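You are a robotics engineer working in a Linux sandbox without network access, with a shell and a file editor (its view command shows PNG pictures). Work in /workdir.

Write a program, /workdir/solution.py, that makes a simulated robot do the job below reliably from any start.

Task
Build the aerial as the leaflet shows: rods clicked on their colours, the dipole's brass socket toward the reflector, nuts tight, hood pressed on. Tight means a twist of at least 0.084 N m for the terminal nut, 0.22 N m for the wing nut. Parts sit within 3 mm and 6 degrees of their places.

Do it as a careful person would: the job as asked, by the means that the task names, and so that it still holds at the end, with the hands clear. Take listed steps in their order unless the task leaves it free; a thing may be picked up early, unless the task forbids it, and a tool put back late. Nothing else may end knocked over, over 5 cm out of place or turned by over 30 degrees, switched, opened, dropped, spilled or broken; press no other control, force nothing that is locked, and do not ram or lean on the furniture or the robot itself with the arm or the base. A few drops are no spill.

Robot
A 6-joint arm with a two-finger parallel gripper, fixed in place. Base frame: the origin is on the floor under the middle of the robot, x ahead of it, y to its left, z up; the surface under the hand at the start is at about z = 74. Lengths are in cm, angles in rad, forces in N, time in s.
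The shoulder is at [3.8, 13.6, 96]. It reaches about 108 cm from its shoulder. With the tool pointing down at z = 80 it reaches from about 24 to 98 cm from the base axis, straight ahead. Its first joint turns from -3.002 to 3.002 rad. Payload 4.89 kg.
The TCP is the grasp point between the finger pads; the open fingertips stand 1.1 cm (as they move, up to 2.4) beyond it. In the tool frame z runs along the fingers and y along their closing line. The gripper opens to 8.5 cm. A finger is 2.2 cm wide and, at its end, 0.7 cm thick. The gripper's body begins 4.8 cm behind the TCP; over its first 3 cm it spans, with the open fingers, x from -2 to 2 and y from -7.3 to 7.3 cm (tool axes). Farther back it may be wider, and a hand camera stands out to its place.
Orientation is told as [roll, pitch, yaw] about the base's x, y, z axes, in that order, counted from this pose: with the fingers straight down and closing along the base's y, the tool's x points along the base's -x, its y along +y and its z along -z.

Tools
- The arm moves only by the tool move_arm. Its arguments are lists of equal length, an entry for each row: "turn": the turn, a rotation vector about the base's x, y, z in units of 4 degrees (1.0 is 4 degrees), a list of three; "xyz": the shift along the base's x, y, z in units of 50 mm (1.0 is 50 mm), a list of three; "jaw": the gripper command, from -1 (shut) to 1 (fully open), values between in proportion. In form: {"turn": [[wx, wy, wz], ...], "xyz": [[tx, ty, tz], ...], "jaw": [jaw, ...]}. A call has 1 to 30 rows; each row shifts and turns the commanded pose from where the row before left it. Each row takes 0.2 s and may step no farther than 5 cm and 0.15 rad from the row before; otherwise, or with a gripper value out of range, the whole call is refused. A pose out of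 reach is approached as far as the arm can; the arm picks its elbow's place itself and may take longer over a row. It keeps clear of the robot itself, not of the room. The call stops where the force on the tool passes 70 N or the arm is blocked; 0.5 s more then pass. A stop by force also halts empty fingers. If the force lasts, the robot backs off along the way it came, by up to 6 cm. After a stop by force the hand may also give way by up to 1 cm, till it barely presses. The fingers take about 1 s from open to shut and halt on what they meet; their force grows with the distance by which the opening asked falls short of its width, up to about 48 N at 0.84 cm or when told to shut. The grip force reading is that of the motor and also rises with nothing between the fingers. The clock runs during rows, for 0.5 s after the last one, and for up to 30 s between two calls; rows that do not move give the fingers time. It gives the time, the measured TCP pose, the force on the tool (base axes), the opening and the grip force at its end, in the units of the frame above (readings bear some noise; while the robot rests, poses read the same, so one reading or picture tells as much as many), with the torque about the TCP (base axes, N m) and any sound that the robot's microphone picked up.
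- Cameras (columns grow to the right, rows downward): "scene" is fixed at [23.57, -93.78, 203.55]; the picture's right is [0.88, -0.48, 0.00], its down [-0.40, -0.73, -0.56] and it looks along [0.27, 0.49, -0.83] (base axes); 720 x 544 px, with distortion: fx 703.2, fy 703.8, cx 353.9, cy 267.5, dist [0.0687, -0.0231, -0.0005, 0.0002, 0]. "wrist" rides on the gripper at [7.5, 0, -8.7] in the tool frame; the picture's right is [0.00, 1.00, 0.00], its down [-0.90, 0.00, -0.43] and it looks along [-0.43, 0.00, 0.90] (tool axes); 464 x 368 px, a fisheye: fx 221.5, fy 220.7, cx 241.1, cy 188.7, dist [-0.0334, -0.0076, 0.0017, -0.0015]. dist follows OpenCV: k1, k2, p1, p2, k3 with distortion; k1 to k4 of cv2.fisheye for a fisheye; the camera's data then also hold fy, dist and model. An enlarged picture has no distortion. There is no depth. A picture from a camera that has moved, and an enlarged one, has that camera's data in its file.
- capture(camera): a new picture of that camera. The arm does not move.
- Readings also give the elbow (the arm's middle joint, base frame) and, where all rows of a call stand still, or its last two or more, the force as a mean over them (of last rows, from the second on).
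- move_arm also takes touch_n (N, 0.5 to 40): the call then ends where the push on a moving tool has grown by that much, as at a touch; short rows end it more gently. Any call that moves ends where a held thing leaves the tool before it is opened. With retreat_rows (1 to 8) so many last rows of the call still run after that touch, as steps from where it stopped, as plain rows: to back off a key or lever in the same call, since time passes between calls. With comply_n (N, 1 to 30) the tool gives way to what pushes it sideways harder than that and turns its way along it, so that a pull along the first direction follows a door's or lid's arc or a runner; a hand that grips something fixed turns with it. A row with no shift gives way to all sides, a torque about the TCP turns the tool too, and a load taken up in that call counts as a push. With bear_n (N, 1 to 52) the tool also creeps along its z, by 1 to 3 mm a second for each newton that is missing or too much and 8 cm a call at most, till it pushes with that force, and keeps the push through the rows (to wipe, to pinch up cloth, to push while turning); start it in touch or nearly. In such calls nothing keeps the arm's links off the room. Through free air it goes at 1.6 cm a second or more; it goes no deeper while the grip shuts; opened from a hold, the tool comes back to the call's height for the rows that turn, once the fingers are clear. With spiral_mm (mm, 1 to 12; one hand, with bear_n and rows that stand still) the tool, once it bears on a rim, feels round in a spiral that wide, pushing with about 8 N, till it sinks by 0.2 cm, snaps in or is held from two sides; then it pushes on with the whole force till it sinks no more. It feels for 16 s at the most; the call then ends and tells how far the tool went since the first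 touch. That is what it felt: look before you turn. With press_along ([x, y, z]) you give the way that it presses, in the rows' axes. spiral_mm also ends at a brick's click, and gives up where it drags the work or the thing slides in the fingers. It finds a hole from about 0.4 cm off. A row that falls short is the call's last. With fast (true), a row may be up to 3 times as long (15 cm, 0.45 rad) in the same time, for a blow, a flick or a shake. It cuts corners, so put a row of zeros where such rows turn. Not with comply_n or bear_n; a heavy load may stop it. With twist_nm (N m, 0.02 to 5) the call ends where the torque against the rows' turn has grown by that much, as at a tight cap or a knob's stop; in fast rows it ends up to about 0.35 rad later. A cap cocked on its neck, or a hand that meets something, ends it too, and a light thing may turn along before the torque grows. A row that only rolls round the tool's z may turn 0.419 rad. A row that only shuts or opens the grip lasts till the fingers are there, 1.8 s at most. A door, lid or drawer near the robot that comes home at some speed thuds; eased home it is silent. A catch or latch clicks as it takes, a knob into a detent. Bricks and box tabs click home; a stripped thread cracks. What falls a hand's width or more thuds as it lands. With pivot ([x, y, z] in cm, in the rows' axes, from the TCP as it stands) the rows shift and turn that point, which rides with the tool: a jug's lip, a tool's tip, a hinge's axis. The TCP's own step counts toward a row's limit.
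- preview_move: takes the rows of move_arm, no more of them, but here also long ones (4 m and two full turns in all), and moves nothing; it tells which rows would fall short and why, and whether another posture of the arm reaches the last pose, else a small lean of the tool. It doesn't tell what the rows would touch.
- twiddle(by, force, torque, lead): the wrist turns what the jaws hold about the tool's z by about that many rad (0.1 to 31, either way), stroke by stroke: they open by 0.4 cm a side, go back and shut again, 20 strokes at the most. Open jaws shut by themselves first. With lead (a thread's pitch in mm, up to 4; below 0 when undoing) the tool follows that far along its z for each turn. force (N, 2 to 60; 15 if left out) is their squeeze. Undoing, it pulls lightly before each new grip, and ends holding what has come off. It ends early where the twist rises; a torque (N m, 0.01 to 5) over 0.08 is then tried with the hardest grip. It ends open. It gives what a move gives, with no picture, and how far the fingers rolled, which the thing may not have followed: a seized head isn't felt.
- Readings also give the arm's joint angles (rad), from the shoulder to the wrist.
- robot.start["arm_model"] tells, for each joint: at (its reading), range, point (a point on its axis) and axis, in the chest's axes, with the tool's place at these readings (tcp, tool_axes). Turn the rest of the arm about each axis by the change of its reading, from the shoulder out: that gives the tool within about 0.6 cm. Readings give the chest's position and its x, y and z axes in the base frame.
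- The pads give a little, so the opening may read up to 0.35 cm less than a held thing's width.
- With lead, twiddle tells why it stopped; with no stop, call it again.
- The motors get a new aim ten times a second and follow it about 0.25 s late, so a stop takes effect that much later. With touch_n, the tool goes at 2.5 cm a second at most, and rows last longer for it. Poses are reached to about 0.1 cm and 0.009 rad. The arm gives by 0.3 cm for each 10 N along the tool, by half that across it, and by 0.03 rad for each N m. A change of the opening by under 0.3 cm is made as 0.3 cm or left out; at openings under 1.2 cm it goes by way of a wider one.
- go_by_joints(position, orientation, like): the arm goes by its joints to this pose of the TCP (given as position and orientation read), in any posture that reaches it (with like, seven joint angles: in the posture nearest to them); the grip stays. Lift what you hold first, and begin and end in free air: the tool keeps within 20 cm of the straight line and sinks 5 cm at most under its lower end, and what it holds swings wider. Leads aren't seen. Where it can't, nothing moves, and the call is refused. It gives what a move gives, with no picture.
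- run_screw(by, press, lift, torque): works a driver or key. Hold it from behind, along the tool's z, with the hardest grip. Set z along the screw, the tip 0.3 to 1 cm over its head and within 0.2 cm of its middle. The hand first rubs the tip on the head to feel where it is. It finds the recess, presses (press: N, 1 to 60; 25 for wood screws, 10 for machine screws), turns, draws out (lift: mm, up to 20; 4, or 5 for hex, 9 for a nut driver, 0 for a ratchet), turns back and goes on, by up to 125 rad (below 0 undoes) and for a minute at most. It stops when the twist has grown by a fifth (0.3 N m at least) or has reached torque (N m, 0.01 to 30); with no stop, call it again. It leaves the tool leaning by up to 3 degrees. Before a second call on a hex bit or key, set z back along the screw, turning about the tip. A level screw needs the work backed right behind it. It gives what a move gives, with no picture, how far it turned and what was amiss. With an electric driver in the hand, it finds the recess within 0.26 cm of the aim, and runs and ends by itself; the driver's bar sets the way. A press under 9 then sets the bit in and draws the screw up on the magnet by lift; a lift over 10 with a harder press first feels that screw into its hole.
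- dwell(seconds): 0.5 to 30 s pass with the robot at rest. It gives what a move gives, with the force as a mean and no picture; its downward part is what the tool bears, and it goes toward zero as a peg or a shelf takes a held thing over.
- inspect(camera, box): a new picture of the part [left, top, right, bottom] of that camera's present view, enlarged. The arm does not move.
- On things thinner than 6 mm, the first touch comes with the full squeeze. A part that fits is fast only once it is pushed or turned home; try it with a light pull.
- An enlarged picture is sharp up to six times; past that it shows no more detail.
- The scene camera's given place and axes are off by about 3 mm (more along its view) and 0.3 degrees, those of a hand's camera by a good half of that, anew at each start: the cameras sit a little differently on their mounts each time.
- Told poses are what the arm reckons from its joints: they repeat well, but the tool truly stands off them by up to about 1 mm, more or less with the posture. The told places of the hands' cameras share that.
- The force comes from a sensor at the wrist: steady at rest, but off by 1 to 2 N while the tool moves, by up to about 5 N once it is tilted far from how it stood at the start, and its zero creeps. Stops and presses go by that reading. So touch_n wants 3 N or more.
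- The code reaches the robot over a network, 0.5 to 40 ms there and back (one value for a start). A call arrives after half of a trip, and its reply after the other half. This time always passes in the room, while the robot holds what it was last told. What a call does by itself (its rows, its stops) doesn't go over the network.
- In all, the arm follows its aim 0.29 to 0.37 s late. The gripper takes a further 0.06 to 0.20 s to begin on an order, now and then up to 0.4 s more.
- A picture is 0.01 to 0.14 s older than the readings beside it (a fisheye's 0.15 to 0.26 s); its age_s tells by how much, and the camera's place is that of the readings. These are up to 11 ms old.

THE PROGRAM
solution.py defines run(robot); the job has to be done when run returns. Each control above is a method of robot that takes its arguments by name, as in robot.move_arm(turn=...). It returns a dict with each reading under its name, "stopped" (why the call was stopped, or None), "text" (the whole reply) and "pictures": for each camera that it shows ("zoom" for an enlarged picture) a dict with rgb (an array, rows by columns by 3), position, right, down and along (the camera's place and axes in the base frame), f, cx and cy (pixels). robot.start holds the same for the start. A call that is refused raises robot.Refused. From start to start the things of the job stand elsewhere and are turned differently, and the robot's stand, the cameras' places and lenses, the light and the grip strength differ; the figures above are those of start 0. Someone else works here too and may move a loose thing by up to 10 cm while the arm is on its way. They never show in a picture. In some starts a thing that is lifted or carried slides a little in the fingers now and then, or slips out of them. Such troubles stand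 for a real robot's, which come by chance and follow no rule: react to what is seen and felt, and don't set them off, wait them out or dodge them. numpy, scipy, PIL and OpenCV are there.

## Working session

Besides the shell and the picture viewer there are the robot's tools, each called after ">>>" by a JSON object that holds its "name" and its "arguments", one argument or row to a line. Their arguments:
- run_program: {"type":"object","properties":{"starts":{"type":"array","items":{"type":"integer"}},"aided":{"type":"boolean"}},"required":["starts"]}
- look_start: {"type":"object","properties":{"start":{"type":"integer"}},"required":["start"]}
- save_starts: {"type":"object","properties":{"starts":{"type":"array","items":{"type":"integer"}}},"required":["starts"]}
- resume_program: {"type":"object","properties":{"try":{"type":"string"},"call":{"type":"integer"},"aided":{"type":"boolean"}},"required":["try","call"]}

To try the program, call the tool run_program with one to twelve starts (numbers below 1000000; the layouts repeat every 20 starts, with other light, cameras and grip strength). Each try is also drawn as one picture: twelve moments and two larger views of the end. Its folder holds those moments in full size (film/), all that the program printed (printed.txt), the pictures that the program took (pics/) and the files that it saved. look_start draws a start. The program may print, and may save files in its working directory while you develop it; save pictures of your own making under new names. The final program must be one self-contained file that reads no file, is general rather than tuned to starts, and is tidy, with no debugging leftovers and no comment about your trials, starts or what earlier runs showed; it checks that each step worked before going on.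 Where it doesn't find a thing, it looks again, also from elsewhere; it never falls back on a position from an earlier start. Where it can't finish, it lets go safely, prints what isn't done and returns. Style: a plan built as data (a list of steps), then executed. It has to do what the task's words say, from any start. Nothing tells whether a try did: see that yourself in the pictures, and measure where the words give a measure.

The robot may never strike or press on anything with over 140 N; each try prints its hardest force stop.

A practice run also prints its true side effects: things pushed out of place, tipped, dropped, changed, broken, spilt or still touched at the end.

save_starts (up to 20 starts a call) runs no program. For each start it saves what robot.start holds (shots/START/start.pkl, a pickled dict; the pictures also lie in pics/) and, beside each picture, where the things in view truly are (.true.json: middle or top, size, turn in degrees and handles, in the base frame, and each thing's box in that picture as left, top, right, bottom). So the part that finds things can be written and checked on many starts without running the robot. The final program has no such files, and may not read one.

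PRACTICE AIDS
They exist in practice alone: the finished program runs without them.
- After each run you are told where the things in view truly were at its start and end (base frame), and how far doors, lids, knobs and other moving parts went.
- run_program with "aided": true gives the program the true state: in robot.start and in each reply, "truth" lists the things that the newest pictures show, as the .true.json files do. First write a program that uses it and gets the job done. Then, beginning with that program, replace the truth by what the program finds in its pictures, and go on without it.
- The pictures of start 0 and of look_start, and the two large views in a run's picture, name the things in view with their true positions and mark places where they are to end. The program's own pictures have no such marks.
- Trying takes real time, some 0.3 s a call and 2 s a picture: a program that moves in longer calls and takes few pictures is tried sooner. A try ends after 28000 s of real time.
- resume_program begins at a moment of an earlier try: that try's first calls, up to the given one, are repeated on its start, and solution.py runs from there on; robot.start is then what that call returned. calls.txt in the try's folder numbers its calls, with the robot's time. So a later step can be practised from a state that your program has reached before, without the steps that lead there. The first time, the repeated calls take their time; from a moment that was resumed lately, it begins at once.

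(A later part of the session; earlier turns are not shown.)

```bash
cd /workdir; cat src/65_planning.py
```

```text
# ---------------------------------------------------------------- grips and moves

Pinch = namedtuple("Pinch", "frame half cost")
Grips = namedtuple("Grips", "tool width cost")
Move = namedtuple("Move", "hold width way_in way_out target")

PAD = 1.1
SPARE = 1.0
DROP = 0.15
LEAST_TIPS = {"nut": 0.72}


def flat_pinch(axis, xs, ys, zs, cost=0.0):
    """A block of a thing that the pads may squeeze along an axis."""
    spans, axes = np.array([xs, ys, zs], float), rot(swing_onto(Y, axis))
    return [Pinch(pose(spans.mean(1), axes), np.abs((spans[:, 1] - spans[:, 0]) / 2 @ axes), cost)]


def tube_pinches(x, z, ys, ways, cost):
    """Ways to squeeze a tube that runs along y, on either side of the thing's middle."""
    return [Pinch(pose((x, s * np.mean(ys), z), rot(angle * Y) @ rot(np.pi / 2 * Z)), np.array([np.ptp(ys) / 2, 0.3, 0.05]), cost)
            for s in both(1) for angle in np.arange(ways) * np.pi / ways]


def pinches_of(kind):
    if kind.endswith("rod"):
        return (flat_pinch(X, both(1.0), both(1.1), (0.1, 1.65)) + flat_pinch(Y, both(0.85), both(1.26), (-1.05, 1.65))
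                + flat_pinch(Z, both(0.85), both(1.1), (-1.2, 1.8), 0.3) + tube_pinches(0, 1.2, (1.5, 6.2), 2, 0.8))
    return {
        "reflector": flat_pinch(X, both(0.9), both(11.8), (0.05, 0.75)) + flat_pinch(Z, both(0.85), both(11.8), (0, 0.8), 0.3)
        + flat_pinch(Y, both(0.8), both(1.26), (-1.1, -0.1), 0.3),
        "wing nut": flat_pinch(Y, both(0.2), both(0.69), (0.05, 0.75)) + flat_pinch(X, both(1.85), both(0.18), (1.35, 1.45), 0.3)
        + flat_pinch(Z, both(1.0), both(0.15), (0, 1.68), 0.5),
        "dipole": flat_pinch(X, both(2.1), both(3.5), (0.1, 1.45)) + flat_pinch(Y, both(1.9), both(3.7), (0.1, 1.45), 0.4)
        + [p for ys in ((-9, -4), (4, 9)) for p in flat_pinch(X, both(1.8), ys, (0.85, 0.95), 0.3)]
        + [p for x in both(1.5) for p in tube_pinches(x, 0.9, (4, 9), 6, 0.8)],
        "balun": flat_pinch(X, both(0.9), both(0.45), (0.3, 1.1)) + flat_pinch(Y, both(0.7), both(0.65), (0.3, 1.1))
        + flat_pinch(X, both(1.2), both(2.8), (0, 0.16), 1.0),
        "nut": flat_pinch(Y, both(0.15), both(0.66), (0.05, 1.65)) + flat_pinch(Z, both(0.45), both(0.45), (0, 1.7), 0.6),
        "hood": flat_pinch(X, both(2.1), both(3.6), (0.9, 2.8)) + flat_pinch(Y, both(2.0), both(3.7), (0.9, 2.8), 0.3)
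        + flat_pinch(Z, both(2.0), both(3.6), (0, 2.9), 0.8),
    }[kind]


def pinch_grips(shape, pinch):
    """Grips on a pinch from all round its axis. Dear are those that cover little of it, barely reach it or lie off the middle."""
    width = 2 * pinch.half[1]
    patch = np.array([(x, 0, z) for x in spread(pinch.half[0], 0.2 if pinch.half[0] > 0.3 else 0.1) for z in spread(pinch.half[2], 0.1)])
    body = carry(inv(pinch.frame), np.concatenate([shape.outline, shape.skin[:, :3]]))
    beside = body[np.abs(np.abs(body[:, 1]) - width / 2 - 1.0) < 0.92]
    tools, covers, costs = [], [], []
    for axes in rot(np.radians(np.arange(0, 360, 5.0))[:, None] * Y):
        (x, _, z), (bx, _, bz) = (patch @ axes).T, (beside @ axes).T
        sides = np.linspace(-1, 1, 11 if pinch.cost > 0.7 else 31) * (x.max() + 0.9)
        ends = z.min() + np.arange(0.2, min(np.ptp(z) + 0.9, 3), 0.2 if x.max() > 2 else 0.1)
        side, end = np.array(list(itertools.product(sides, ends))).T[..., None]
        inside = np.minimum(PAD - np.abs(x - side), end - z)
        depth, covered = inside.max(-1), np.clip(inside / 0.45, 0, 1)
        free = (np.maximum(np.abs(bx - side) - PAD, bz - end).min(-1, initial=1) > 0.2) & (depth > 0.19)
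        middles = carry(pinch.frame, covered @ patch / np.maximum(covered.sum(-1, keepdims=True), 1e-6))[free]
        tools.append((pinch.frame @ pose(np.c_[side, 0 * side, end - fingertip(width)] @ axes.T, axes))[free])
        covers.append(covered.sum(-1)[free])
        costs.append(0.08 * np.linalg.norm(middles - shape.middle, axis=-1) + 0.1 / (np.minimum(depth[free], 0.6) - 0.12) - 0.2)
    tools, covers, costs = map(np.concatenate, (tools, covers, costs))
    shares = np.minimum(covers / np.minimum(covers.max(), 110), 1)
    keep = shares > 0.025
    tools = np.concatenate([tools[keep], tools[keep] @ pose(axes=rot(np.pi * Z))])
    return Grips(tools, np.full(len(tools), width), np.tile(pinch.cost + costs[keep] - 0.6 * np.log(shares[keep]), 2))


@functools.cache
def grips_of(kind):
    """All grips on a kind of thing, with the tool's pose in the thing's frame."""
    return Grips(*map(np.concatenate, zip(*(pinch_grips(SHAPES[kind], pinch) for pinch in pinches_of(kind)))))


def twins(kind, T):
    """The poses in which a thing is the same as in T."""
    count = {"nut": 12, "dipole": 1}.get(kind, 2)
    return T @ pose(axes=rot(np.arange(count)[:, None] * 2 * np.pi / count * Z))


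def spare(width):
    """The opening with which the fingers go round a thing of this width."""
    return min(width + SPARE, FULL_OPENING)


def tightness(gaps, least):
    """A cost that grows as a gap shrinks, and has no bound below the least."""
    return np.where(gaps < least, np.inf, 0.12 / np.maximum(gaps, least))


def by_width(widths, function):
    """Gathers function(which, width) over the sets of grips that have the same width."""
    result = np.zeros(len(widths))
    for width in np.unique(widths):
        result[widths == width] = function(widths == width, width)
    return result


def headroom(tools, widths):
    """How far hands stay above the bench, open or shut."""
    def lowest_ball(which, width):
        balls = np.concatenate([hand_balls(width), hand_balls(spare(width))])
        balls = balls[ConvexHull(balls[:, :3] * (1 + 0.05 * balls[:, 3:])).vertices]
        return (tools[which, 2, :3] @ balls[:, :3].T - balls[:, 3]).min(-1) + tools[which, 2, 3] - BENCH_Z
    return by_width(widths, lowest_ball)


def lean_cost(tools):
    upright = -tools[:, 2, 2]
    return np.where(upright > 0.35, 0.4 * (1 - upright) + 3 * np.maximum(0.6 - upright, 0), np.inf)


def bench_cost(T, grips):
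    """The cost of the hand's lean and of its nearness to the bench, for each grip on a thing in a pose."""
    costs = lean_cost(T[:3, :3] @ grips.tool[:, :3, :3])
    some = np.isfinite(costs)
    costs[some] += 0.3 * tightness(headroom(T @ grips.tool[some], grips.width[some]) + 0.1, 0.08)
    return costs


@functools.cache
def landings_of(kind):
    """The axes with which a thing may be let go on the bench; a wing nut, which would roll on its hub, is left to tip over."""
    return rot(np.array([0, 0.5, -0.5, 1.9, -1.9, 2.09, -2.09, np.pi])[:, None] * X) if kind == "wing nut" else rests_of(kind)


def landing_cost(kind, landing, grips):
    return bench_cost(laid(SHAPES[kind], np.zeros(3), landings_of(kind)[landing], DROP), grips)


@functools.cache
def righting_grips(kind, landing):
    """The best grips that stand a thing up after a landing: one for each side that the camera may be on."""
    grips, rest = grips_of(kind), max(rests_of(kind), key=lambda axes: axes[2] @ landings_of(kind)[landing][2])
    lying = laid(SHAPES[kind], np.zeros(3), rest)
    standing = np.flatnonzero(landings_of(kind)[:, 2, 2] > 0.8)
    costs = grips.cost + bench_cost(lying, grips) + np.min([landing_cost(kind, i, grips) for i in standing], 0)
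    sides = (lying[:3, :3] @ grips.tool[:, :3, 0].T)[::2].sum(0) > 0
    best = [np.flatnonzero(sides == side)[costs[sides == side].argmin()] for side in (False, True)]
    return [(grips.tool[i], grips.width[i], costs[i]) for i in best if np.isfinite(costs[i])]


class Planner:
    """Chooses how to grip a thing, how to get it out, and where to put it down if it can't go straight to its seat."""

    def __init__(self, room):
        self.room, self.misses = room, []
        self.dice = np.random.default_rng(2)

    def reach_cost(self, tools):
        """The cost of the arm's posture at each tool pose and a little above it."""
        angles, slack, _ = self.room.linkage.solve(tools)
        slack = np.minimum(slack, self.room.linkage.solve(shifted(tools, 5 * Z))[1])
        costs = 0.02 * angles[:, 5] ** 2 + 0.3 * (1 - np.sin(angles[:, 4])) + 4 * np.maximum(0.3 - slack, 0)
        return np.where(slack > 0.17, costs, np.inf)

    def room_cost(self, tools, widths, thing):
        """The cost of the gaps that open hands and the arm keep at these tool poses."""
        skip = (thing,)
        gaps = by_width(widths, lambda which, width: np.minimum(
            self.room.hand_gap(tools[which], spare(width), skip, bench=False),
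            self.room.hand_gap(tools[which], width, skip, bench=False)))
        return tightness(gaps, 0.13) + tightness(self.room.arm_gap(tools) - 1.0, 0.2)

    def shortlist(self, costs, count):
        """The cheapest entries and a sample of the dearer ones."""
        finite = np.flatnonzero(np.isfinite(costs))
        return finite[np.argsort(costs[finite] - 0.25 * self.dice.gumbel(size=len(finite)))[:count]]

    def reachable(self, thing):
        """The grips that the arm can bring to a thing without touching the bench, with the thing's pose for each."""
        grips = grips_of(thing.kind)
        poses = twins(thing.kind, thing.pose)[:6 if thing.kind == "nut" else 1]
        costs = np.array([grips.cost + bench_cost(T, grips) for T in poses])
        which, index = np.nonzero(np.isfinite(costs))
        tools = poses[which] @ grips.tool[index]
        costs = costs[which, index] + self.reach_cost(tools) + sum(0.8 * (stride(tools, T) < 5) for T in self.misses)
        return tools, Grips(grips.tool[index], grips.width[index], costs)

    def ways_out(self, thing, count=700):
        """Lists of poses that get a thing clear, so that it can rise freely after the last; short ones come first."""
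        T, dice, found = thing.pose, self.dice, []
        ways = [[shifted(T, 3 * unit(Z + d))] for d in [0 * Z, *0.6 * ring(1, 9, 12)]]
        for length in np.linspace(1, 20 ** 0.5, count) ** 2:
            lifted = shifted(T, dice.uniform(0.55, 1.8) * Z)
            direction = rot(dice.choice([0, np.pi, *dice.uniform(-np.pi, np.pi, 4)]) * Z) @ unit(T[:3, 1] * [1, 1, 0])
            yaw = dice.choice([0, dice.uniform(-1, 1)]) * min(length / 5, 0.9)
            ways.append([lifted, shifted(turned(lifted, yaw * Z, thing.middle()), length * direction)])
        for way in ways:
            poses = self.along(T, way, 10)
            gaps = self.room.clearance(carry(poses, thing.shape.outline), 0.0, (thing,))
            if (gaps >= np.clip(0.15 * stride(poses, T) - 0.3, min(gaps[0], 0) - 0.1, 0.4)).all():
                found.append(way)
            if len(found) >= 14:
                break
        return found

    @staticmethod
    def along(start, way, rise):
        """Closely spaced poses from a start along a way, and straight up from its end."""
        stops = [start, *way, shifted(way[-1], rise * Z)]
        return np.concatenate([start[None]] + [line(a, b, 0.7, 0.06) for a, b in zip(stops, stops[1:])])

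    def clear_way(self, tool, opening, ways, skip):
        """The first of these lists of tool poses that the hand can follow and rise from; None if none."""
        for way in ways:
            tools = self.along(tool, way, 3)
            gaps = np.minimum(self.room.hand_gap(tools, opening, skip), self.room.arm_gap(tools) - 0.8)
            if gaps[1:].min() >= np.clip(gaps[0] - 0.3, 0.02, 0.25):
                return way
        return None

    def way_in(self, tool, width):
        """Where the open hand starts from to get to a grip, or goes to when it leaves it."""
        ways = [[shifted(tool, length * unit(share * Z - (1 - share) * tool[:3, 2]))]
                for length in (3.5, 7, 12) for share in (0, 0.5, 1)]
        return self.clear_way(tool, spare(width), ways, ())

    def complete(self, thing, tools, grips, target_for, limit=np.inf):
        """The cheapest of these grips for which there are ways in and out and a target."""
        some = self.shortlist(np.where(grips.cost < limit, grips.cost, np.inf), 1500)
        if not len(some):
            return None
        costs = grips.cost[some] + self.room_cost(tools[some], grips.width[some], thing)
        costs[costs > limit] = np.inf
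        ranked = [i for i in np.r_[np.argsort(costs)[:8], self.shortlist(costs, 50)] if np.isfinite(costs[i])]
        ways = self.ways_out(thing) if ranked else []
        for i in some[ranked] if ways else []:
            load, width = Load(thing, inv(grips.tool[i])), grips.width[i]
            way_in = self.way_in(tools[i], width)
            carried = (way @ inv(thing.pose) @ tools[i] for way in ways)
            way_out = None if way_in is None else self.clear_way(tools[i], width, carried, (thing,))
            target = None if way_out is None else target_for(load, width, way_out[-1])
            if target is not None:
                self.cost = costs[some == i][0]
                return Move(load.hold, width, [way_in[0], tools[i]], list(way_out), target)
        return None

    def to_seat(self, thing, seat, may_lean):
        """A move that takes a thing to its seat, in an upright hand if it may not lean; None if there is none."""
        tools, grips = self.reachable(thing)
        upright, turned_on = grips.tool[:, 2, 2] < -0.9999, thing.kind.endswith("nut")
        costs = np.where(upright, 0, 1.5 + lean_cost(grips.tool) if may_lean and not turned_on else np.inf)
        grips = grips._replace(cost=grips.cost + costs + np.hypot(*grips.tool[:, :2, 3].T) * (4 if turned_on else 0.15))
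        suited = grips.tool[:, 2, 3] - fingertip(grips.width) > LEAST_TIPS.get(thing.kind, -9)
        keep = self.shortlist(np.where(suited, grips.cost, np.inf), 60 if thing.kind == "nut" else 400)
        tools, grips = tools[keep], Grips(*(column[keep] for column in grips))
        if not len(keep):
            return None
        seats = twins(thing.kind, seat)
        costs = np.array([self.reach_cost(T @ grips.tool) + self.room_cost(T @ grips.tool, grips.width, thing) for T in seats])

        def best_seat(load, width, start):
            i = np.abs(grips.tool - inv(load.hold)).sum((1, 2)).argmin()
            T = seats[costs[:, i].argmin()]
            return T if self.room.route(start, shifted(T @ grips.tool[i], 3 * Z), width, load) is not None else None
        return self.complete(thing, tools, grips._replace(cost=grips.cost + costs.min(0)), best_seat)

    def to_bench(self, thing, limit=np.inf):
        """A move that puts a thing on a bare spot, as nearly upright as a grip within the limit of cost allows; else None."""
        tools, grips = self.reachable(thing)
        ups = landings_of(thing.kind)[:, 2, 2]
        all_costs = np.array([grips.cost + landing_cost(thing.kind, i, grips) for i in range(len(ups))])
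        for landing in np.argsort(all_costs.min(1, initial=9) - 2 * ups - 20 * np.digitize(ups, (-0.8, 0.8))):
            costs = all_costs[landing]
            spots = functools.cache(lambda: self.spots(thing, landing))
            move = self.complete(thing, tools, grips._replace(cost=costs), lambda *held: self.best_spot(*spots(), *held), limit)
            if move is not None:
                return move
        return None if limit == np.inf else self.to_bench(thing)

    def spot_for(self, load, tool, width):
        """A bare spot for what the hand holds, with the landing that is nearest to how it hangs; None if there is none."""
        load.thing.pose = tool @ load.hold
        landing = np.argmax(landings_of(load.thing.kind)[:, 2] @ load.thing.pose[2, :3])
        return self.best_spot(*self.spots(load.thing, landing), load, width, tool)

    def spots(self, thing, landing):
        """Poses on the bench for a landing, and their costs: cheap is what is roomy, near by and handy for the next grip."""
        room, base, shape = self.room, self.room.linkage.base, thing.shape
        places = carry(room.bench.pose, [(x, y, 0) for x in spread(BENCH_HALF[0], 3) for y in spread(BENCH_HALF[1], 3)])
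        radii = np.linalg.norm((places - base)[:, :2], axis=1)
        places = places[(radii > 34) & (radii < 90) & (room.inland(places) > 7)]
        axes = rot(spread(np.pi, np.pi / 6)[:, None] * Z) @ landings_of(thing.kind)[landing]
        poses = laid(shape, np.repeat(places, len(axes), 0), np.tile(axes, (len(places), 1, 1)))
        marks = carry(poses, shape.middle + np.linspace(-1, 1, 9)[:, None] * shape.high[1] * Y).reshape(-1, 3)
        free = np.min([t.distance(marks, 12) for t in room.others(thing)] + [room.off_site(marks), room.inland(marks)], 0)
        free = free.reshape(-1, 9).min(-1) - np.linalg.norm((shape.high - shape.low)[::2]) / 2
        middles = at(poses, shape.middle)
        costs = 20 * tightness(free, 0.7) + 0.012 * np.linalg.norm(middles - thing.middle(), axis=1)
        costs += np.square((np.linalg.norm((middles - base)[:, :2], axis=1) - 56) / 35)
        some = self.shortlist(costs, 700)
        poses, costs = poses[some], costs[some]
        onward = [cost + self.reach_cost(poses @ tool) + 6 * self.room_cost(poses @ tool, np.full(len(some), width), thing)
                  for tool, width, cost in righting_grips(thing.kind, landing) if len(some)]
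        return poses, costs + (np.minimum(np.min(onward, 0), 9) if onward else 0)

    def best_spot(self, poses, costs, load, width, start):
        tools = poses @ inv(load.hold)
        costs = costs + self.reach_cost(tools)
        some = self.shortlist(costs, 150)
        if not len(some):
            return None
        costs = costs[some] + 6 * self.room_cost(tools[some], np.full(len(some), width), load.thing)
        for i in some[np.argsort(costs)[:min(np.isfinite(costs).sum(), 4)]]:
            if self.room.route(start, shifted(tools[i], 2 * Z), width, load) is not None:
                return poses[i]
        return None

    def in_the_way(self, thing):
        """A loose part whose removal would let a thing be moved; None if there is none."""
        near = [t for t in self.room.others(thing) if not t.built and t.kind not in FLAT]
        outline = carry(thing.pose, thing.shape.outline)
        near = sorted((t for t in near if t.distance(outline, 9).min() < 8), key=lambda t: t.distance(outline, 9).min())[:3]
        for group in [[t] for t in near] + [near] * (len(near) > 1):
            rest = copy.copy(self.room)
            rest.things = {name: t for name, t in self.room.things.items() if t not in group}
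            if Planner(rest).to_bench(thing) is not None:
                return group[0]
        return None
```

```bash
cd /workdir; cat src/70_handling.py src/80_building.py src/90_plan.py
```

```text
# ---------------------------------------------------------------- picking up and putting down

SQUEEZE = {"hood": 0.4}


class Hands:
    """Picks things up, carries them and puts them down."""

    def __init__(self, arm, eyes, planner):
        self.arm, self.eyes, self.planner = arm, eyes, planner

    def pick(self, thing, move):
        arm = self.arm
        arm.set_jaws(spare(move.width), 1)
        arm.travel(move.way_in[0])
        if not self.eyes.still_there(thing):
            raise Setback("the %s has moved" % thing.name)
        grip = move.way_in[1]
        arm.move(shifted(grip, unit((move.way_in[0] - grip)[:3, 3])), grip, step=0.5, touch_n=5, rest=1)
        if gap(arm.tool, grip)[0] > 0.3:
            raise self.missed(move, "the fingers met something on their way to the %s" % thing.name)
        arm.gripped = arm.set_jaws(move.width - SQUEEZE.get(thing.kind, 0.9), 3)
        if not -0.38 < arm.gripped - move.width < 0.25:
            arm.set_jaws(spare(move.width))
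            raise self.missed(move, "the fingers did not close on the %s as they should" % thing.name)
        arm.load = Load(thing, shifted(move.hold, at(inv(arm.tool), grip[:3, 3]) * [1, 0, 1]))
        arm.move(*move.way_out, step=1.5)
        arm.check_load()

    def missed(self, move, trouble):
        """Draws back from a grip that has failed, and has the planner prefer others."""
        self.planner.misses.append(move.way_in[1])
        self.arm.move(move.way_in[0])
        return Setback(trouble)

    def tool_for(self, T, height=0.0):
        """The tool's pose that has the load this high above a pose."""
        return shifted(T @ inv(self.arm.load.hold), height * Z)

    def hover(self, T, height):
        """Carries the load to this high above a pose, and makes up for how it has slid."""
        self.arm.travel(self.tool_for(T, height + 1.0))
        self.arm.load = self.arm.load._replace(hold=self.eyes.in_hand(*self.arm.load))
        self.arm.move(self.tool_for(T, height))
        self.arm.check_load()

    def let_go(self, T=None):
        """Opens the fingers, leaving the load where it is or where it will settle, and draws back."""
        arm = self.arm
        thing, hold = arm.load
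        thing.pose, arm.load = arm.tool @ hold if T is None else T, None
        arm.set_jaws(spare(arm.gripped + 0.1), 3)
        way = self.planner.way_in(arm.aim, arm.gripped + 0.1)
        arm.move(shifted(arm.aim, -3.5 * arm.aim[:3, 2]) if way is None else way[0], step=1.2)

    def put_down(self, T):
        self.hover(T, 0.8)
        self.arm.move(self.tool_for(T, -0.12), step=0.12, touch_n=3)
        self.arm.check_load()
        self.let_go(T)

    def free(self):
        """Puts down whatever the hand still holds: on a bare spot, or for want of one on what is under it."""
        arm = self.arm
        if arm.load:
            arm.move(shifted(arm.aim, 3.5 * Z), step=1.0)
            arm.check_load()
            spot = self.planner.spot_for(arm.load, arm.aim, arm.opening)
            if spot is not None:
                arm.travel(self.tool_for(spot, 2.0))
            height = lowest(arm.load.thing.shape, arm.aim @ arm.load.hold)
            arm.move(shifted(arm.aim, -(height + 1.0) * Z), step=0.15, touch_n=3)
            self.let_go()

    def put_aside(self, thing, limit=2.1, depth=0):
        """Moves a thing to a bare spot, and before it any loose part that is in its way."""
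        move = self.planner.to_bench(thing, limit)
        if move is not None:
            self.pick(thing, move)
            return self.put_down(move.target)
        hindrance = self.planner.in_the_way(thing) if depth < 2 else None
        if hindrance is None:
            raise Setback("there is no way to grip the %s" % thing.name)
        self.eyes.locate(hindrance)
        return self.put_aside(hindrance, limit, depth + 1)

    def fetch(self, thing, seat):
        """Takes a thing in a grip that suits its seat, first standing it up if need be; returns the seat turned to suit."""
        for attempt in range(6):
            self.eyes.locate(thing)
            move = self.planner.to_seat(thing, seat, attempt > 1)
            if move is not None:
                self.pick(thing, move)
                return move.target
            self.put_aside(thing, 2.1 + 0.5 * attempt)
        raise Setback("the %s won't stand up" % thing.name)
# ---------------------------------------------------------------- building

THINGS = [*FLAT, "dipole", *(colour + " rod" for colour in ROD_LENGTHS), "reflector", "hood", "balun",
          "first nut", "second nut", "wing nut"]

# How high above its seat each part first meets the aerial, and below what height it is caught there.
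HEIGHTS = {"reflector": (1.8, 0.4), "wing nut": (1.0, 0.85), "dipole": (1.2, 0.6), "balun": (1.05, 0.4), "nut": (0.9, 0.82),
           "hood": (2.3, 0.42), **{colour + " rod": (1.2, 0.6) for colour in ROD_LENGTHS}}

# The parts that nothing guides along the boom while they are let down.
STRADDLING = ["dipole", *(colour + " rod" for colour in ROD_LENGTHS)]

# How the fingers drive a nut: the height of their tips above its seat, their opening while they drive and while they go
# back, the play before the nut follows, and the twist to reach (N m). They work the wing nut as a fork round its hub.
Drive = namedtuple("Drive", "tips shut loose play twist")
DRIVES = {"wing nut": Drive(0.37, 1.7, 4.7, 0.49, 0.33), "nut": Drive(1.32, 0.4, 2.3, 1.2, 0.11)}
STROKE_END, ROLL_END = 1.9, 2.75
HARDEST_PRESS = 56


class Builder:
    """The steps of the job. Each checks its result, and raises Setback if it has to be tried anew."""

    def __init__(self, robot):
        kinds = {"first nut": "nut", "second nut": "nut"}
        self.things = {name: Thing(name, kinds.get(name)) for name in THINGS}
        self.room = Room(Linkage(robot.start), self.things)
        self.arm = Arm(robot, self.room)
        self.eyes, self.planner = Eyes(robot, self.arm, self.room), Planner(self.room)
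        self.hands = Hands(self.arm, self.eyes, self.planner)

    def seat_of(self, part):
        return self.things["jig"].pose @ pose(SEATS[part.name])

    def find(self, jig):
        """Surveys the bench and measures the jig."""
        views = self.eyes.begin()
        if jig.pose is None or self.things["leaflet"].pose is None:
            raise Setback("the jig or the leaflet is not to be seen")
        self.eyes.calibrate(views)
        jig.built = True
        for name in SEATS:
            if self.things[name].pose is None or self.things[name].shape.radius < 2.5:
                self.eyes.locate(self.things[name])

    def covered_by(self, element):
        """The loose parts on the aerial's site that an element would make hard to get at."""
        place = carry(self.seat_of(element), element.shape.outline)
        outlines = {t: carry(t.pose, t.shape.outline) for t in self.room.others(element) if t.name in SEATS and not t.built}
        return [t for t, outline in outlines.items()
                if self.room.off_site(outline).min() < 0.5 and cdist(outline[:, :2], place[:, :2]).min() < 8]

    def make_room(self, element):
        """Takes away the parts that an element would cover."""
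        for _ in SEATS:
            for part in self.covered_by(element)[:1]:
                self.eyes.locate(part)
                self.hands.put_aside(part)

    def offset(self, seat):
        """Where the load stands, seen from a seat."""
        return (inv(seat) @ self.arm.tool @ self.arm.load.hold)[:3, 3]

    def bring(self, part):
        """Fetches a part and lets it down on its seat till it is caught there; returns the seat turned to suit."""
        arm, (entry, caught) = self.arm, HEIGHTS[part.kind]
        seat = self.hands.fetch(part, self.seat_of(part))
        self.hands.hover(seat, entry + 0.4)
        ways, aim = np.array([part.kind not in STRADDLING, 1, 0]), seat
        for _ in range(4):
            arm.move(self.hands.tool_for(aim, -0.05), step=0.2, touch_n=5, loaded=True)
            arm.check_load()
            if self.offset(seat)[2] < caught:
                return seat
            arm.move(arm.aim, rest=9, bear_n=8, spiral_mm=4, press_along=[0, 0, -1])
            arm.check_load()
            aim = seat @ pose(self.offset(seat) * ways)
            arm.move(self.hands.tool_for(aim, self.offset(seat)[2] + 0.25), loaded=True)
        raise Setback("the %s does not go onto its seat" % part.name)

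    def lay_on(self, part):
        """Leaves a part lying in its seat."""
        self.hands.let_go(self.bring(part))
        if not self.eyes.still_there(part):
            raise Setback("the %s does not stay in its seat" % part.name)
        part.built = True

    def click_on(self, part):
        """Lays a part in its seat and presses on its middle with the shut fingers, harder and harder till it snaps."""
        arm = self.arm
        if not part.built:
            arm.heard = ""
            self.lay_on(part)
        upright = rot(swing_onto(arm.aim[:3, 2], -Z)) @ arm.aim[:3, :3]
        above = pose(part.pose[:3, 3] + (part.shape.high[2] + fingertip(0) + 1.0) * Z, upright)
        arm.set_jaws(0)
        arm.travel(above)
        arm.move(shifted(above, -2.4 * Z), step=0.2, touch_n=3, loaded=True)
        for _ in range(14):
            if "snap" not in arm.heard and arm.force[2] < HARDEST_PRESS:
                arm.move(shifted(arm.aim, -0.2 * Z), rest=1, loaded=True)
        arm.move(shifted(above, 1.5 * Z), step=1.5)
        if "snap" not in arm.heard:
            part.built = False
            raise Setback("the %s does not click" % part.name)

    def start_thread(self, nut):
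        """Sets a nut on its stud and turns it under a light push till the thread holds against a light pull."""
        arm = self.arm
        seat = self.bring(nut)
        for _ in range(3):
            arm.roll_by(min(STROKE_END - 2.2 - arm.roll(), 0), 0.2, loaded=True)
            arm.roll_by(2.2, 0.15, bear_n=4)
            bearing = arm.tool
            arm.move(shifted(bearing, 0.5 * Z), step=0.17, rest=1, loaded=True)
            arm.check_load()
            held = arm.tool[2, 3] - bearing[2, 3] < 0.18
            arm.move(shifted(bearing, 0.1 * Z), step=0.2, loaded=True)
            if held:
                nut.pose, nut.built, arm.load = pose(seat[:3, 3], (bearing @ arm.load.hold)[:3, :3]), True, None
                return
        raise Setback("the thread does not take the %s" % nut.name)

    def stroke(self, nut, centre, twists):
        """Takes a nut afresh and turns it, in small steps once it binds; adds the twist of each such step to the list."""
        arm, drive = self.arm, DRIVES[nut.kind]
        arm.set_jaws(drive.loose)
        arm.move(pose(centre, arm.aim[:3, :3]))
        square = arm.roll() - np.arctan2(*(inv(nut.pose) @ arm.aim)[:2, 1])
        arm.roll_by((square + ROLL_END) % np.pi - ROLL_END - arm.roll(), rest=2)
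        zero = arm.torque[2]
        arm.set_jaws(drive.shut)
        binds = (max(twists) > 0.6 * drive.twist
                 or not arm.roll_by(STROKE_END - arm.roll(), twist_nm=0.7 * drive.twist, loaded=True)
                 or arm.torque[2] - zero > 0.6 * drive.twist)
        while binds and arm.roll() < ROLL_END and sorted(twists)[-3] < drive.twist:
            arm.move(pose(centre, arm.aim[:3, :3] @ rot(0.1 * Z)), rest=1, loaded=True)
            twists.append(arm.torque[2] - zero)
        nut.pose = pose(nut.pose[:3, 3], rot(drive.play * Z) @ arm.aim[:3, :3] @ TOOL_DOWN)

    def tighten(self, nut):
        """Drives a nut down till three readings show it tight."""
        arm, drive = self.arm, DRIVES[nut.kind]
        centre, twists = np.r_[arm.tool[:2, 3], nut.pose[2, 3] + drive.tips + fingertip(drive.shut)], [0.0] * 3
        for _ in range(20):
            if sorted(twists)[-3] < drive.twist:
                self.stroke(nut, centre, twists)
        arm.set_jaws(drive.loose)
        arm.move(shifted(arm.aim, 3.5 * Z), step=1.2)
        if sorted(twists)[-3] < drive.twist:
            raise Setback("the %s does not come tight" % nut.name)

    def withdraw(self, jig):
        self.arm.spread()
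        self.arm.travel(self.room.raised(self.arm.aim, 22, FULL_OPENING, None))
# ---------------------------------------------------------------- the plan

PLAN_OF_WORK = [
    (Builder.find, "jig"),
    (Builder.make_room, "reflector"),
    (Builder.lay_on, "reflector"),
    (Builder.start_thread, "wing nut"),
    (Builder.tighten, "wing nut"),
    (Builder.make_room, "dipole"),
    (Builder.click_on, "dipole"),
    (Builder.lay_on, "balun"),
    (Builder.start_thread, "first nut"),
    (Builder.tighten, "first nut"),
    (Builder.start_thread, "second nut"),
    (Builder.tighten, "second nut"),
    (Builder.click_on, "hood"),
    *((action, colour + " rod") for colour in ROD_LENGTHS for action in (Builder.make_room, Builder.click_on)),
    (Builder.withdraw, "jig"),
]
ATTEMPTS = 8


def attempt(robot, builder, action, name):
    """Carries out a step, trying anew after a setback; tells whether it was done."""
    for _ in range(ATTEMPTS):
        try:
            builder.hands.free()
            action(builder, builder.things[name])
            return True
        except (Setback, robot.Refused) as trouble:
            print("%s, %s: %s" % (action.__name__, name, trouble))
    return False


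def run(robot):
    builder = Builder(robot)
    for index, (action, name) in enumerate(PLAN_OF_WORK):
        if not attempt(robot, builder, action, name):
            print("Not done:", "; ".join("%s, %s" % (a.__name__, n) for a, n in PLAN_OF_WORK[index:-1]))
            attempt(robot, builder, *PLAN_OF_WORK[-1])
            return
    print("The aerial is built.")
```

```bash
cd /workdir; cat dev/harness.py dev/full.py dev/mk.sh dev/lib.py dev/ed.py dev/l.sh dev/t24.py; ls runs/037_start63 | head -40
```

```text
# ======================= development harness (not part of the solution)
import pickle,base64,zlib,time,traceback
def f2(x,n=2): return '['+' '.join('%.*f'%(n,v) for v in np.ravel(x))+']'
def lean(T): return np.degrees(np.arccos(np.clip(-T[2,2],-1,1)))
def tilt_of(T): return np.degrees(np.arccos(np.clip(T[2,2],-1,1)))
LOG=open('log.txt','w')
def log(*a): print('%4d'%ROBOT.n,*a,file=LOG,flush=True)
def say(*a): log(*a); print('%4d'%ROBOT.n,*a)
class Spy:
    def __init__(s,robot,n=0): s.r=robot; s.n=n; s.start=robot.start; s.Refused=robot.Refused; s.truth=[]; s.ops=s.op=[]
    def __getattr__(s,name):
        f=getattr(s.r,name)
        def call(**k):
            r=f(**k); s.n+=1; s.ops=(s.ops+[r.get('opening')])[-4:]; s.op=s.ops; s.truth=r.get('truth') or s.truth
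            o={a:b for a,b in k.items() if a not in('turn','xyz','jaw','camera','box')}
            t=r.get('text',''); extra=[l for l in t.split('\n') if any(w in l.lower() for w in('heard','sound','click','thud','crack','stopp','rolled','sank','sink','spiral','first touch','reach'))]
            if name!='inspect' and (o and o!={'touch_n':5} and 'twist_nm' not in o and name!='dwell' or r.get('stopped') or extra) and 'position' in r:
                log('   ',name,o,len(k.get('jaw',[])),'p',f2(r['position']),'F',f2(r['wrist_force'],1),'M',f2(r['moment']),'op',r['opening'],(r.get('stopped') or '').split(';')[0].replace('the force on the tool changed by as much as was asked','touch'),' | '.join(e for e in extra if not e.startswith('stopped'))[:400])
            return r
        return call
def trace(cls,name,show):
    f=getattr(cls,name)
    def g(s,*a,**k):
        pre=show(s,*a) if show else None
        r=f(s,*a,**k)
        if pre: pre(r)
        return r
    setattr(cls,name,g)
def rel(A,B,axes=np.eye(3),c=(0,0,0)): return f2((at(A,c)-at(B,c))@axes)+f2(np.degrees(rotvec(A[:3,:3]@B[:3,:3].T))@axes,1)
NAMES={'reflector bar':'reflector','balun board':'balun','wing nut':'wing nut','folded dipole':'dipole','terminal nut':'nut','weather hood':'hood'}
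def vs(t,T):
    c=[x for x in ROBOT.truth if 'size' in x and (NAMES.get(x['name'])==t.kind or x['name']=='director rod' and t.kind.endswith('rod') and abs(x['size'][1]-ROD_LENGTHS[t.kind[:-4]])<.1)]
    if not c or T is None: return ''
    m=at(T,t.shape.middle); x=min(c,key=lambda x:np.linalg.norm(m-x['centre'])); return 'ERR %s tilt %d/%d'%(f2(m-x['centre']),round(tilt_of(T)),x['tilt'])
trace(Eyes,'study',lambda s,t,*a:lambda r:log('study',t.name,r,*(() if t.pose is None else (f2(t.middle(),1),'tilt %d lift %.2f'%(tilt_of(t.pose),lowest(t.shape,t.pose)),vs(t,t.pose)))))
trace(Eyes,'identify',lambda s,*a:lambda r:log('identify missing',[n for n,t in s.room.things.items() if t.pose is None]))
trace(Eyes,'in_hand',lambda s,t,H:lambda r:log('  in_hand',t.name,'near',rel(s.last[0],s.arm.tool@H,s.arm.tool[:3,:3],t.shape.middle),'%.2f'%s.last[1],'far',rel(s.last[2],s.arm.tool@H,s.arm.tool[:3,:3],t.shape.middle),'%.2f'%s.last[3],vs(t,s.arm.tool@r)))
trace(Hands,'pick',lambda s,t,m:(log('pick',t.name,'w%.2f lean %d/%d'%(m.width,lean(m.way_in[1]),lean(m.target@inv(m.hold))),'hold',f2(at(m.hold,t.shape.middle)),'out',f2((m.way_out[-1]-m.way_in[1])[:3,3],1),'to',f2(m.target[:3,3],1),'tilt %d'%tilt_of(m.target)),lambda r:log('  gripped',s.arm.gripped))[1])
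trace(Builder,'stroke',lambda s,n,c,tw:(lambda k:lambda r:log('  stroke',n.name,f2(s.arm.tool[:3,3]-c),f2(s.arm.force,1),f2(tw[k:])))(len(tw)))
trace(Builder,'bring',lambda s,p:lambda r:log('  brought',p.name,f2(s.offset(r))))
trace(Eyes,'still_there',lambda s,p:lambda r:r or log('  still_there',p.name,r))
EVENTS,SHOTS=[],[]
trace(Eyes,'view',lambda s,*a:lambda r:SHOTS.append((ROBOT.n,r.tool,r.opening)))
def record(name):
    def show(s,*a):
        e=dict(what=name,name=a[0].name if a and isinstance(a[0],Thing) else None,arg=a[1:],poses={n:t.pose for n,t in s.room.things.items()},built=[n for n,t in s.room.things.items() if t.built]); k=len(SHOTS)
        def post(r):
            e.update(shots=SHOTS[k:],result=r,after={n:t.pose for n,t in s.room.things.items()},truth=ROBOT.truth,C=s.correction,gains=s.gains,bench=s.room.bench.pose,tool=s.arm.tool); EVENTS.append(e)
            with open('events.pkl','ab') as f: pickle.dump(e,f)
        return post
    trace(Eyes,name,show)
for _n in ('study','in_hand','still_there','survey'): record(_n)
_init=Setback.__init__
Setback.__init__=lambda s,*a:(say('SETBACK',*a,'op',ROBOT.op),_init(s,*a))[1]
def save(B,name):
    keep=B.arm.robot; B.arm.robot=B.eyes.robot=None
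    th={n:dict(t.__dict__,shape=None) for n,t in B.things.items()}; a=dict(B.arm.__dict__,room=None,load=B.arm.load and (B.arm.load.thing.name,B.arm.load.hold),reply={k:v for k,v in B.arm.reply.items() if k!='pictures'})
    e=dict(B.eyes.__dict__,arm=None,room=None); e['lens']=dict(e['lens'],rgb=np.zeros(e['lens']['rgb'].shape,np.uint8))
    open('state_%s.txt'%name.replace(' ','_'),'wb').write(base64.b64encode(zlib.compress(pickle.dumps(dict(th=th,a=a,e=e,link=B.room.linkage.__dict__,bench=B.room.bench.pose,n=ROBOT.n,own={k:v for k,v in B.__dict__.items() if k not in('things','room','arm','eyes','planner','hands')})))))
    B.arm.robot=B.eyes.robot=keep
def restore(robot,blob):
    d=pickle.loads(zlib.decompress(base64.b64decode(blob))); B=Builder.__new__(Builder); robot.n=d['n']; B.__dict__.update(d['own'])
    B.things={n:Thing(n,t['kind']) for n,t in d['th'].items()}
    for n,t in d['th'].items(): B.things[n].__dict__.update({k:v for k,v in t.items() if k!='shape'})
    L=Linkage.__new__(Linkage); L.__dict__.update(d['link']); B.room=Room(L,B.things); B.room.bench.pose=d['bench']
    B.arm=Arm.__new__(Arm); B.arm.heard=''; B.arm.__dict__.update(d['a'],robot=robot,room=B.room); l=B.arm.load; B.arm.load=l and Load(B.things[l[0]],l[1])
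    B.eyes=Eyes.__new__(Eyes); B.eyes.__dict__.update(d['e'],robot=robot,arm=B.arm,room=B.room)
    B.planner=Planner(B.room); B.hands=Hands(B.arm,B.eyes,B.planner); return B
def run(robot):
    global ROBOT
    ROBOT=Spy(robot); B=restore(ROBOT,STATE) if STATE else Builder(ROBOT)
    script(B)
def retry(B,f,*a):
    for k in range(4):
        try: B.hands.free(); return f(*a)
        except Setback: pass
    raise RuntimeError('gave up')
def height(B,seat): return (B.arm.tool@B.arm.load.hold-seat)[:3,3]
def snap(B,p,r=3): B.eyes.view(p,r)
def script(B):
    t0=time.process_time()
    for i,(action,name) in enumerate(PLAN_OF_WORK):
        if i<getattr(B,'step',0): continue
        ok=attempt(ROBOT,B,action,name); B.step=i+1; save(B,'%02d'%i); log('=== done',ok,action.__name__,name,'t',B.arm.reply.get('t'),'cpu %d'%(time.process_time()-t0))
        if not ok: say('FAILED',action.__name__,name); return
    say('BUILT')
#!/bin/bash
# mk.sh script.py [state file]: builds a development solution.py; prints the call to resume from
cd /workdir; cat src/*.py dev/harness.py $1 > solution.py
if [ -n "$2" ]; then echo "STATE='$(cat $2)'" >> solution.py; python3 -c "
import pickle,zlib,base64;print('resume at call',pickle.loads(zlib.decompress(base64.b64decode(open('$2').read())))['n'])"; else echo "STATE=None" >> solution.py; fi
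python3 -m py_compile solution.py
import os; os.environ["OMP_NUM_THREADS"]=os.environ["OPENBLAS_NUM_THREADS"]="1"
import glob,pickle,json,time,sys,os
sys.path.insert(0,'/workdir/dev')
exec(''.join(open(f).read()+'\n\n' for f in sorted(glob.glob('/workdir/src/*.py'))))
from mont import mont
import meas
def loadset(run):
    d=pickle.load(open(run+'/meta.pkl','rb')); F=sorted(glob.glob(run+'/pics/*zoom.png'),key=lambda f:int(os.path.basename(f).split('_')[0]))
    d['views']=[View(meas.load(f),m['tool'],m['opening']) for f,m in zip(F,d['meta'])]
    for v,m in zip(d['views'],d['meta']): v.tag=m['tag']
    px=np.concatenate([v.small.reshape(-1,3)[::7] for v in d['views'] if v.tag=='survey' or v.tag[0]=='wide']).astype(float)
    L=np.log(px+4); a=L[:,1]-L[:,0]; b=L[:,1]-L[:,2]; m=(a>.22)&(b>-.02)&(a+2*b>.4)&(a<.7)
    d['gains']=BENCH_GREEN/np.median(px[m],0)
    for v in d['views']: v.adjust(pose(),d['gains'])
    return d
def draw(v,things,scale=1,known=()):
    im=cv2.resize(v.rgb[...,::-1].copy(),None,fx=scale,fy=scale,interpolation=cv2.INTER_CUBIC)
    im=(255*(im/255.)**.75).astype(np.uint8)
    for t in things:
        if t.pose is None: continue
        dep=v.expect([k for k in list(things)+list(known) if k is not t and k.pose is not None])[0].ravel()
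        P,n,w=contour(t.shape,t.pose,v,dep)
        for p,ww in zip(v.project(P)[0],w): cv2.circle(im,tuple(int(x) for x in (p+.5)*scale-.5+.5),1 if scale>1 else 0,(255,0,255) if ww>.3 else (255,255,0),-1)
    return im
NAMES={'reflector bar':'reflector','balun board':'balun','wing nut':'wing nut','folded dipole':'dipole','terminal nut':'nut','weather hood':'hood','narrow board':'board','short batten':'short batten','long batten':'long batten','leaflet':'leaflet'}
def kind_of(t):
    if t['name']=='director rod': return {round(l,1):c+' rod' for c,l in ROD_LENGTHS.items()}[t['size'][1]]
    return NAMES.get(t['name'])
def tilt_of(T): return np.degrees(np.arccos(np.clip(T[2,2],-1,1)))
ORDER=['jig','leaflet','board','long batten','short batten','dipole']+[c+' rod' for c in ROD_LENGTHS]+['reflector','hood','balun','nut','nut','wing nut']
def surveyed(run,quiet=True):
    d=loadset(run); V=[v for v in d['views'] if v.tag=='survey']; n=int(run.split('start')[1])%20
    B=Thing('bench'); B.pose=bench_in([pickle.load(open(f'/workdir/shots/{n}/start.pkl','rb'))['pictures']['scene']]+[v.picture for v in V])
    dice=np.random.default_rng(0); known=[B]
    allowed=lambda P:(BENCH_HALF-np.abs(carry(inv(B.pose),P)[...,:2])).min(-1)>0
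    for k in ORDER:
        t0=time.time(); th=Thing(k); S=Search(th,V,known,dice); T=S.run(allowed)
        if T is None: print(k,'none'); continue
        th.pose=T; q=S.quality(T); known.append(th)
        tr=sorted([t for t in d['truth'] if kind_of(t)==k],key=lambda t:np.linalg.norm(t['centre']-th.middle())); th.truth=tr[0] if tr else None
        bad=tr and (np.linalg.norm(th.middle()-tr[0]['centre'])>.7+(k=='leaflet') or abs(tilt_of(T)-tr[0]['tilt'])>15)
        if bad or not quiet: print('%-13s q %.2f seen %.1f tilt %3.0f lift %.1f t %.1f'%(k,*q,tilt_of(T),lowest(th.shape,T),time.time()-t0),(th.middle()-tr[0]['centre']).round(1) if tr else th.middle().round(1),tr[0]['tilt'] if tr else '')
    d['known']=known; return d
def fitted(run):
    d=loadset(run); f=pickle.load(open(run+'/fit.pkl','rb')); d['known']=[]; d['C']=f['C']
    for k,T,tr in f['known']:
        th=Thing(k); th.pose=T; th.truth=tr; d['known'].append(th)
    for v in d['views']: v.adjust(f['C'],d['gains'])
    return d
def asmeas(v): return dict(position=v.eye,right=v.camera[:3,0],down=v.camera[:3,1],along=v.camera[:3,2],f=v.f,cx=v.centre[0],cy=v.centre[1],bgr=v.rgb[...,::-1].copy())
def closeups(d,name,which='tight',k=0):
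    i=[i for i,t in enumerate(d['parts']) if kind_of(t)==name][k]
    return [v for v in d['views'] if v.tag==(which,i)],d['parts'][i]
def load2(run):
    d=pickle.load(open(run+'/meta2.pkl','rb')); F=sorted(glob.glob(run+'/pics/*zoom.png'),key=lambda f:int(os.path.basename(f).split('_')[0]))
    d['views']=[View(meas.load(f),m['tool'],m['opening']) for f,m in zip(F,d['meta'])]
    for v,m in zip(d['views'],d['meta']): v.tag=m['tag']; v.adjust(d['C'],d['gains'])
    d['B']=Thing('bench'); d['B'].pose=d['bench']; d['things']={}
    for n,T in d['poses'].items():
        th=Thing(n,'nut' if n.startswith('nut') else n); th.pose=T; d['things'][n]=th
    return d
def truth_of(d,th,T=None):
    T=th.pose if T is None else T
    tr=[t for t in d['truth'] if kind_of(t)==th.kind]
    if not tr or T is None: return None
    return min(tr,key=lambda t:np.linalg.norm(t['centre']-at(T,th.shape.middle)))
def offline_eyes(d):
    room=Room(None,{n:Thing(n,'nut' if n.startswith('nut') else n) for n in d['poses']}); room.bench.pose=d['bench']
    E=Eyes.__new__(Eyes); E.room=room; E.dice=np.random.default_rng(1); E.gains=d['gains']; E.correction=d['C']; return E
def offline_room(run):
    d=pickle.load(open(run+'/meta2.pkl','rb')); G=pickle.load(open(run+'/gt.pkl','rb'))
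    st=pickle.load(open('/workdir/shots/%d/start.pkl'%(int(run.split('start')[1])%20),'rb'))
    N={'nut 1':'first nut','nut 2':'second nut'}
    room=Room(Linkage(st),{N.get(n,n):Thing(N.get(n,n),'nut' if n in N else n) for n in G}); room.bench.pose=d['bench']
    for n,T in G.items(): room.things[N.get(n,n)].pose=T
    return room
def lean(T): return np.degrees(np.arccos(-T[2,2].clip(-1,1)))
def state_room(path):
    import zlib,base64
    d=pickle.loads(zlib.decompress(base64.b64decode(open(path).read()))); T={n:Thing(n,t['kind']) for n,t in d['th'].items()}
    for n,t in d['th'].items(): T[n].__dict__.update({k:v for k,v in t.items() if k!='shape'})
    L=Linkage(pickle.load(open('/workdir/shots/0/start.pkl','rb'))); room=Room(L,T); room.bench.pose=d['bench']; return room
def zooms(run):
    F=sorted(glob.glob(run+'/pics/*zoom.png'),key=lambda f:int(f.split('/')[-1].split('_')[0]))
    return dict(zip([int(l.split()[0]) for l in open(run+'/calls.txt') if l.split()[-1]=='inspect'][-len(F):],F))
def state_of(path):
    import zlib,base64
    return pickle.loads(zlib.decompress(base64.b64decode(open(path).read())))
def replay(run,state):
    """offline Eyes of a saved state, and a function that gives the views of a range of calls"""
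    d=state_of(run+'/state_%s.txt'%state if '/' not in state else state); room=state_room(run+'/state_%s.txt'%state if '/' not in state else state)
    E=Eyes.__new__(Eyes); E.__dict__.update(d['e'],room=room); D=zooms(run)
    def views(a,b=None,opening=8.53):
        out=[]
        for n in D:
            if a<=n<=(b or a):
                p=meas.load(D[n]); v=View(p,camera_of(p)@inv(E.mount),opening); v.adjust(E.correction,E.gains); v.n=n; out.append(v)
        return out
    return E,room.things,views
def show(ims,cols=3,out='/workdir/tmp/m1.png'):
    while len(ims)%cols: ims=ims+[0*ims[0]]
    cv2.imwrite(out,np.vstack([np.hstack(ims[i:i+cols]) for i in range(0,len(ims),cols)]))
def events(run):
    out=[]
    with open(run+'/events.pkl','rb') as f:
        while True:
            try: out.append(pickle.load(f))
            except EOFError: break
    D=zooms(run)
    for e in out: e['files']=[D.get(n) for n,_,_ in e['shots']]; e['n']=e['shots'][0][0] if e['shots'] else -1; e['run']=run
    return out
LINK=Linkage(pickle.load(open('/workdir/shots/0/start.pkl','rb')))
def stage(e,when='poses'):
    """offline eyes, things and views of a recorded event"""
    TH={n:Thing(n,'nut' if n in('first nut','second nut') else n) for n in e[when]}
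    for n,t in TH.items(): t.pose=e[when][n]; t.built=n in e['built']
    room=Room(LINK,TH); room.bench.pose=e['bench']
    E=Eyes.__new__(Eyes); E.room=room; E.dice=np.random.default_rng(1); E.gains=e['gains']; E.correction=e['C']; V=[]
    for f,(n,tool,op) in zip(e['files'],e['shots']):
        v=View(meas.load(f),tool,op); v.adjust(e['C'],e['gains']); v.n=n; V.append(v)
    return E,TH,V
def true_of(e,t,T):
    c=[x for x in e['truth'] if 'size' in x and kind_of(x)==t.kind]
    return min(c,key=lambda x:np.linalg.norm(at(T,t.shape.middle)-x['centre'])) if c else None
import glob
def sub(old,new,count=1):
    hits=[f for f in sorted(glob.glob('/workdir/src/*.py')) if old in open(f).read()]
    assert len(hits)==1,(hits,old)
    s=open(hits[0]).read(); assert s.count(old)==count,(s.count(old),old)
    open(hits[0],'w').write(s.replace(old,new))
def between(start,end,new):
    hits=[f for f in sorted(glob.glob('/workdir/src/*.py')) if start in open(f).read()]
    assert len(hits)==1,(hits,start)
    s=open(hits[0]).read(); i=s.index(start); j=len(s) if end is None else s.index(end,i+1)
    open(hits[0],'w').write(s[:i]+new+s[j:])
#!/bin/bash
# l.sh [lines] [run]: tail of a run's log, without the routine put-down lines
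R=${2:-$(ls -d /workdir/runs/* | tail -1)}; grep -v "{'touch_n': 3} 8 \|  gripped " $R/log.txt | tail -${1:-30} | cut -c1-${W:-230}
# first survey of a run, offline, against the truth
exec(open('/workdir/dev/lib.py').read())
def first_views(run):
    E,TH,views=replay(run,sorted(glob.glob(run+'/state_00*'))[0]); calls=[l.split() for l in open(run+'/calls.txt')]
    V=views(1,21); V=[v for v in V if v.f<600][:10]
    for v in V: v.adjust(pose(),E.gains)
    for t in TH.values(): t.pose=None; t.built=False; t.missed=[]
    return E,TH,V
def truth0(run):
    n=int(run.split('start')[1])%20; out=[]
    for f in glob.glob('shots/%d/pics/*.true.json'%n):
        d=json.load(open(f)); out+=d if isinstance(d,list) else d.get('things',d)
    return [t for t in out if 'size' in t]
if __name__=='__main__':
  for run in sys.argv[1:]:
    for seed in (1,2):
        E,TH,V=first_views(run); E.dice=np.random.default_rng(seed); t0=time.time(); E.identify(V); tr=truth0(run); s=''
        for n,t in TH.items():
            if t.pose is None: s+=' %s:NONE'%n; continue
            c=[np.linalg.norm(t.middle()-x['centre']) for x in tr if kind_of(x)==t.kind]; q=E.search(t,V).quality(t.pose)[0]
            if c and min(c)>.7 or q<.45 or n=='leaflet': s+=' %s:%s/q%.2f'%(n,'%.1f'%min(c) if c else '?',q)
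        print(run[-7:],'%ds'%(time.time()-t0),s,flush=True)
calls.txt
events.pkl
film
film.png
log.txt
pics
printed.txt
solution.py
state_00.txt
state_01.txt
state_02.txt
state_03.txt
```

```bash
cd /workdir; for r in runs/03[5-7]*; do echo $r $(ls $r/pics 2>/dev/null | wc -l); done; cat dev/two.sh; timeout 550 dev/two.sh dev/t24.py runs/037_start62 runs/037_start63 runs/037_start66 runs/037_start69
```

```text
runs/035_start0 0
runs/035_start41 0
runs/035_start44 0
runs/035_start47 0
runs/036_start0 4
runs/037_start62 854
runs/037_start63 1166
runs/037_start66 482
runs/037_start69 828
#!/bin/bash
# two.sh script runs... : halves on two cpus
S=$1; shift; A=("$@"); n=$(( (${#A[@]}+1)/2 ))
timeout 560 python3 $S "${A[@]:0:$n}" > tmp/a.txt 2>&1 &
timeout 560 python3 $S "${A[@]:$n}" > tmp/b.txt 2>&1; wait; cat tmp/a.txt tmp/b.txt
start62 14s  leaflet:2.7/q0.76 reflector:49.1/q0.70 wing nut:45.1/q0.65
start62 10s  leaflet:2.7/q0.74 reflector:48.7/q0.69 wing nut:51.4/q0.71
start63 10s  leaflet:?/q0.55
start63 10s  leaflet:?/q0.55 reflector:0.7/q0.94
start66 14s  leaflet:?/q0.64
start66 10s  leaflet:?/q0.64
start69 11s  leaflet:?/q0.69 dipole:0.9/q0.60
start69 11s  leaflet:?/q0.69
```

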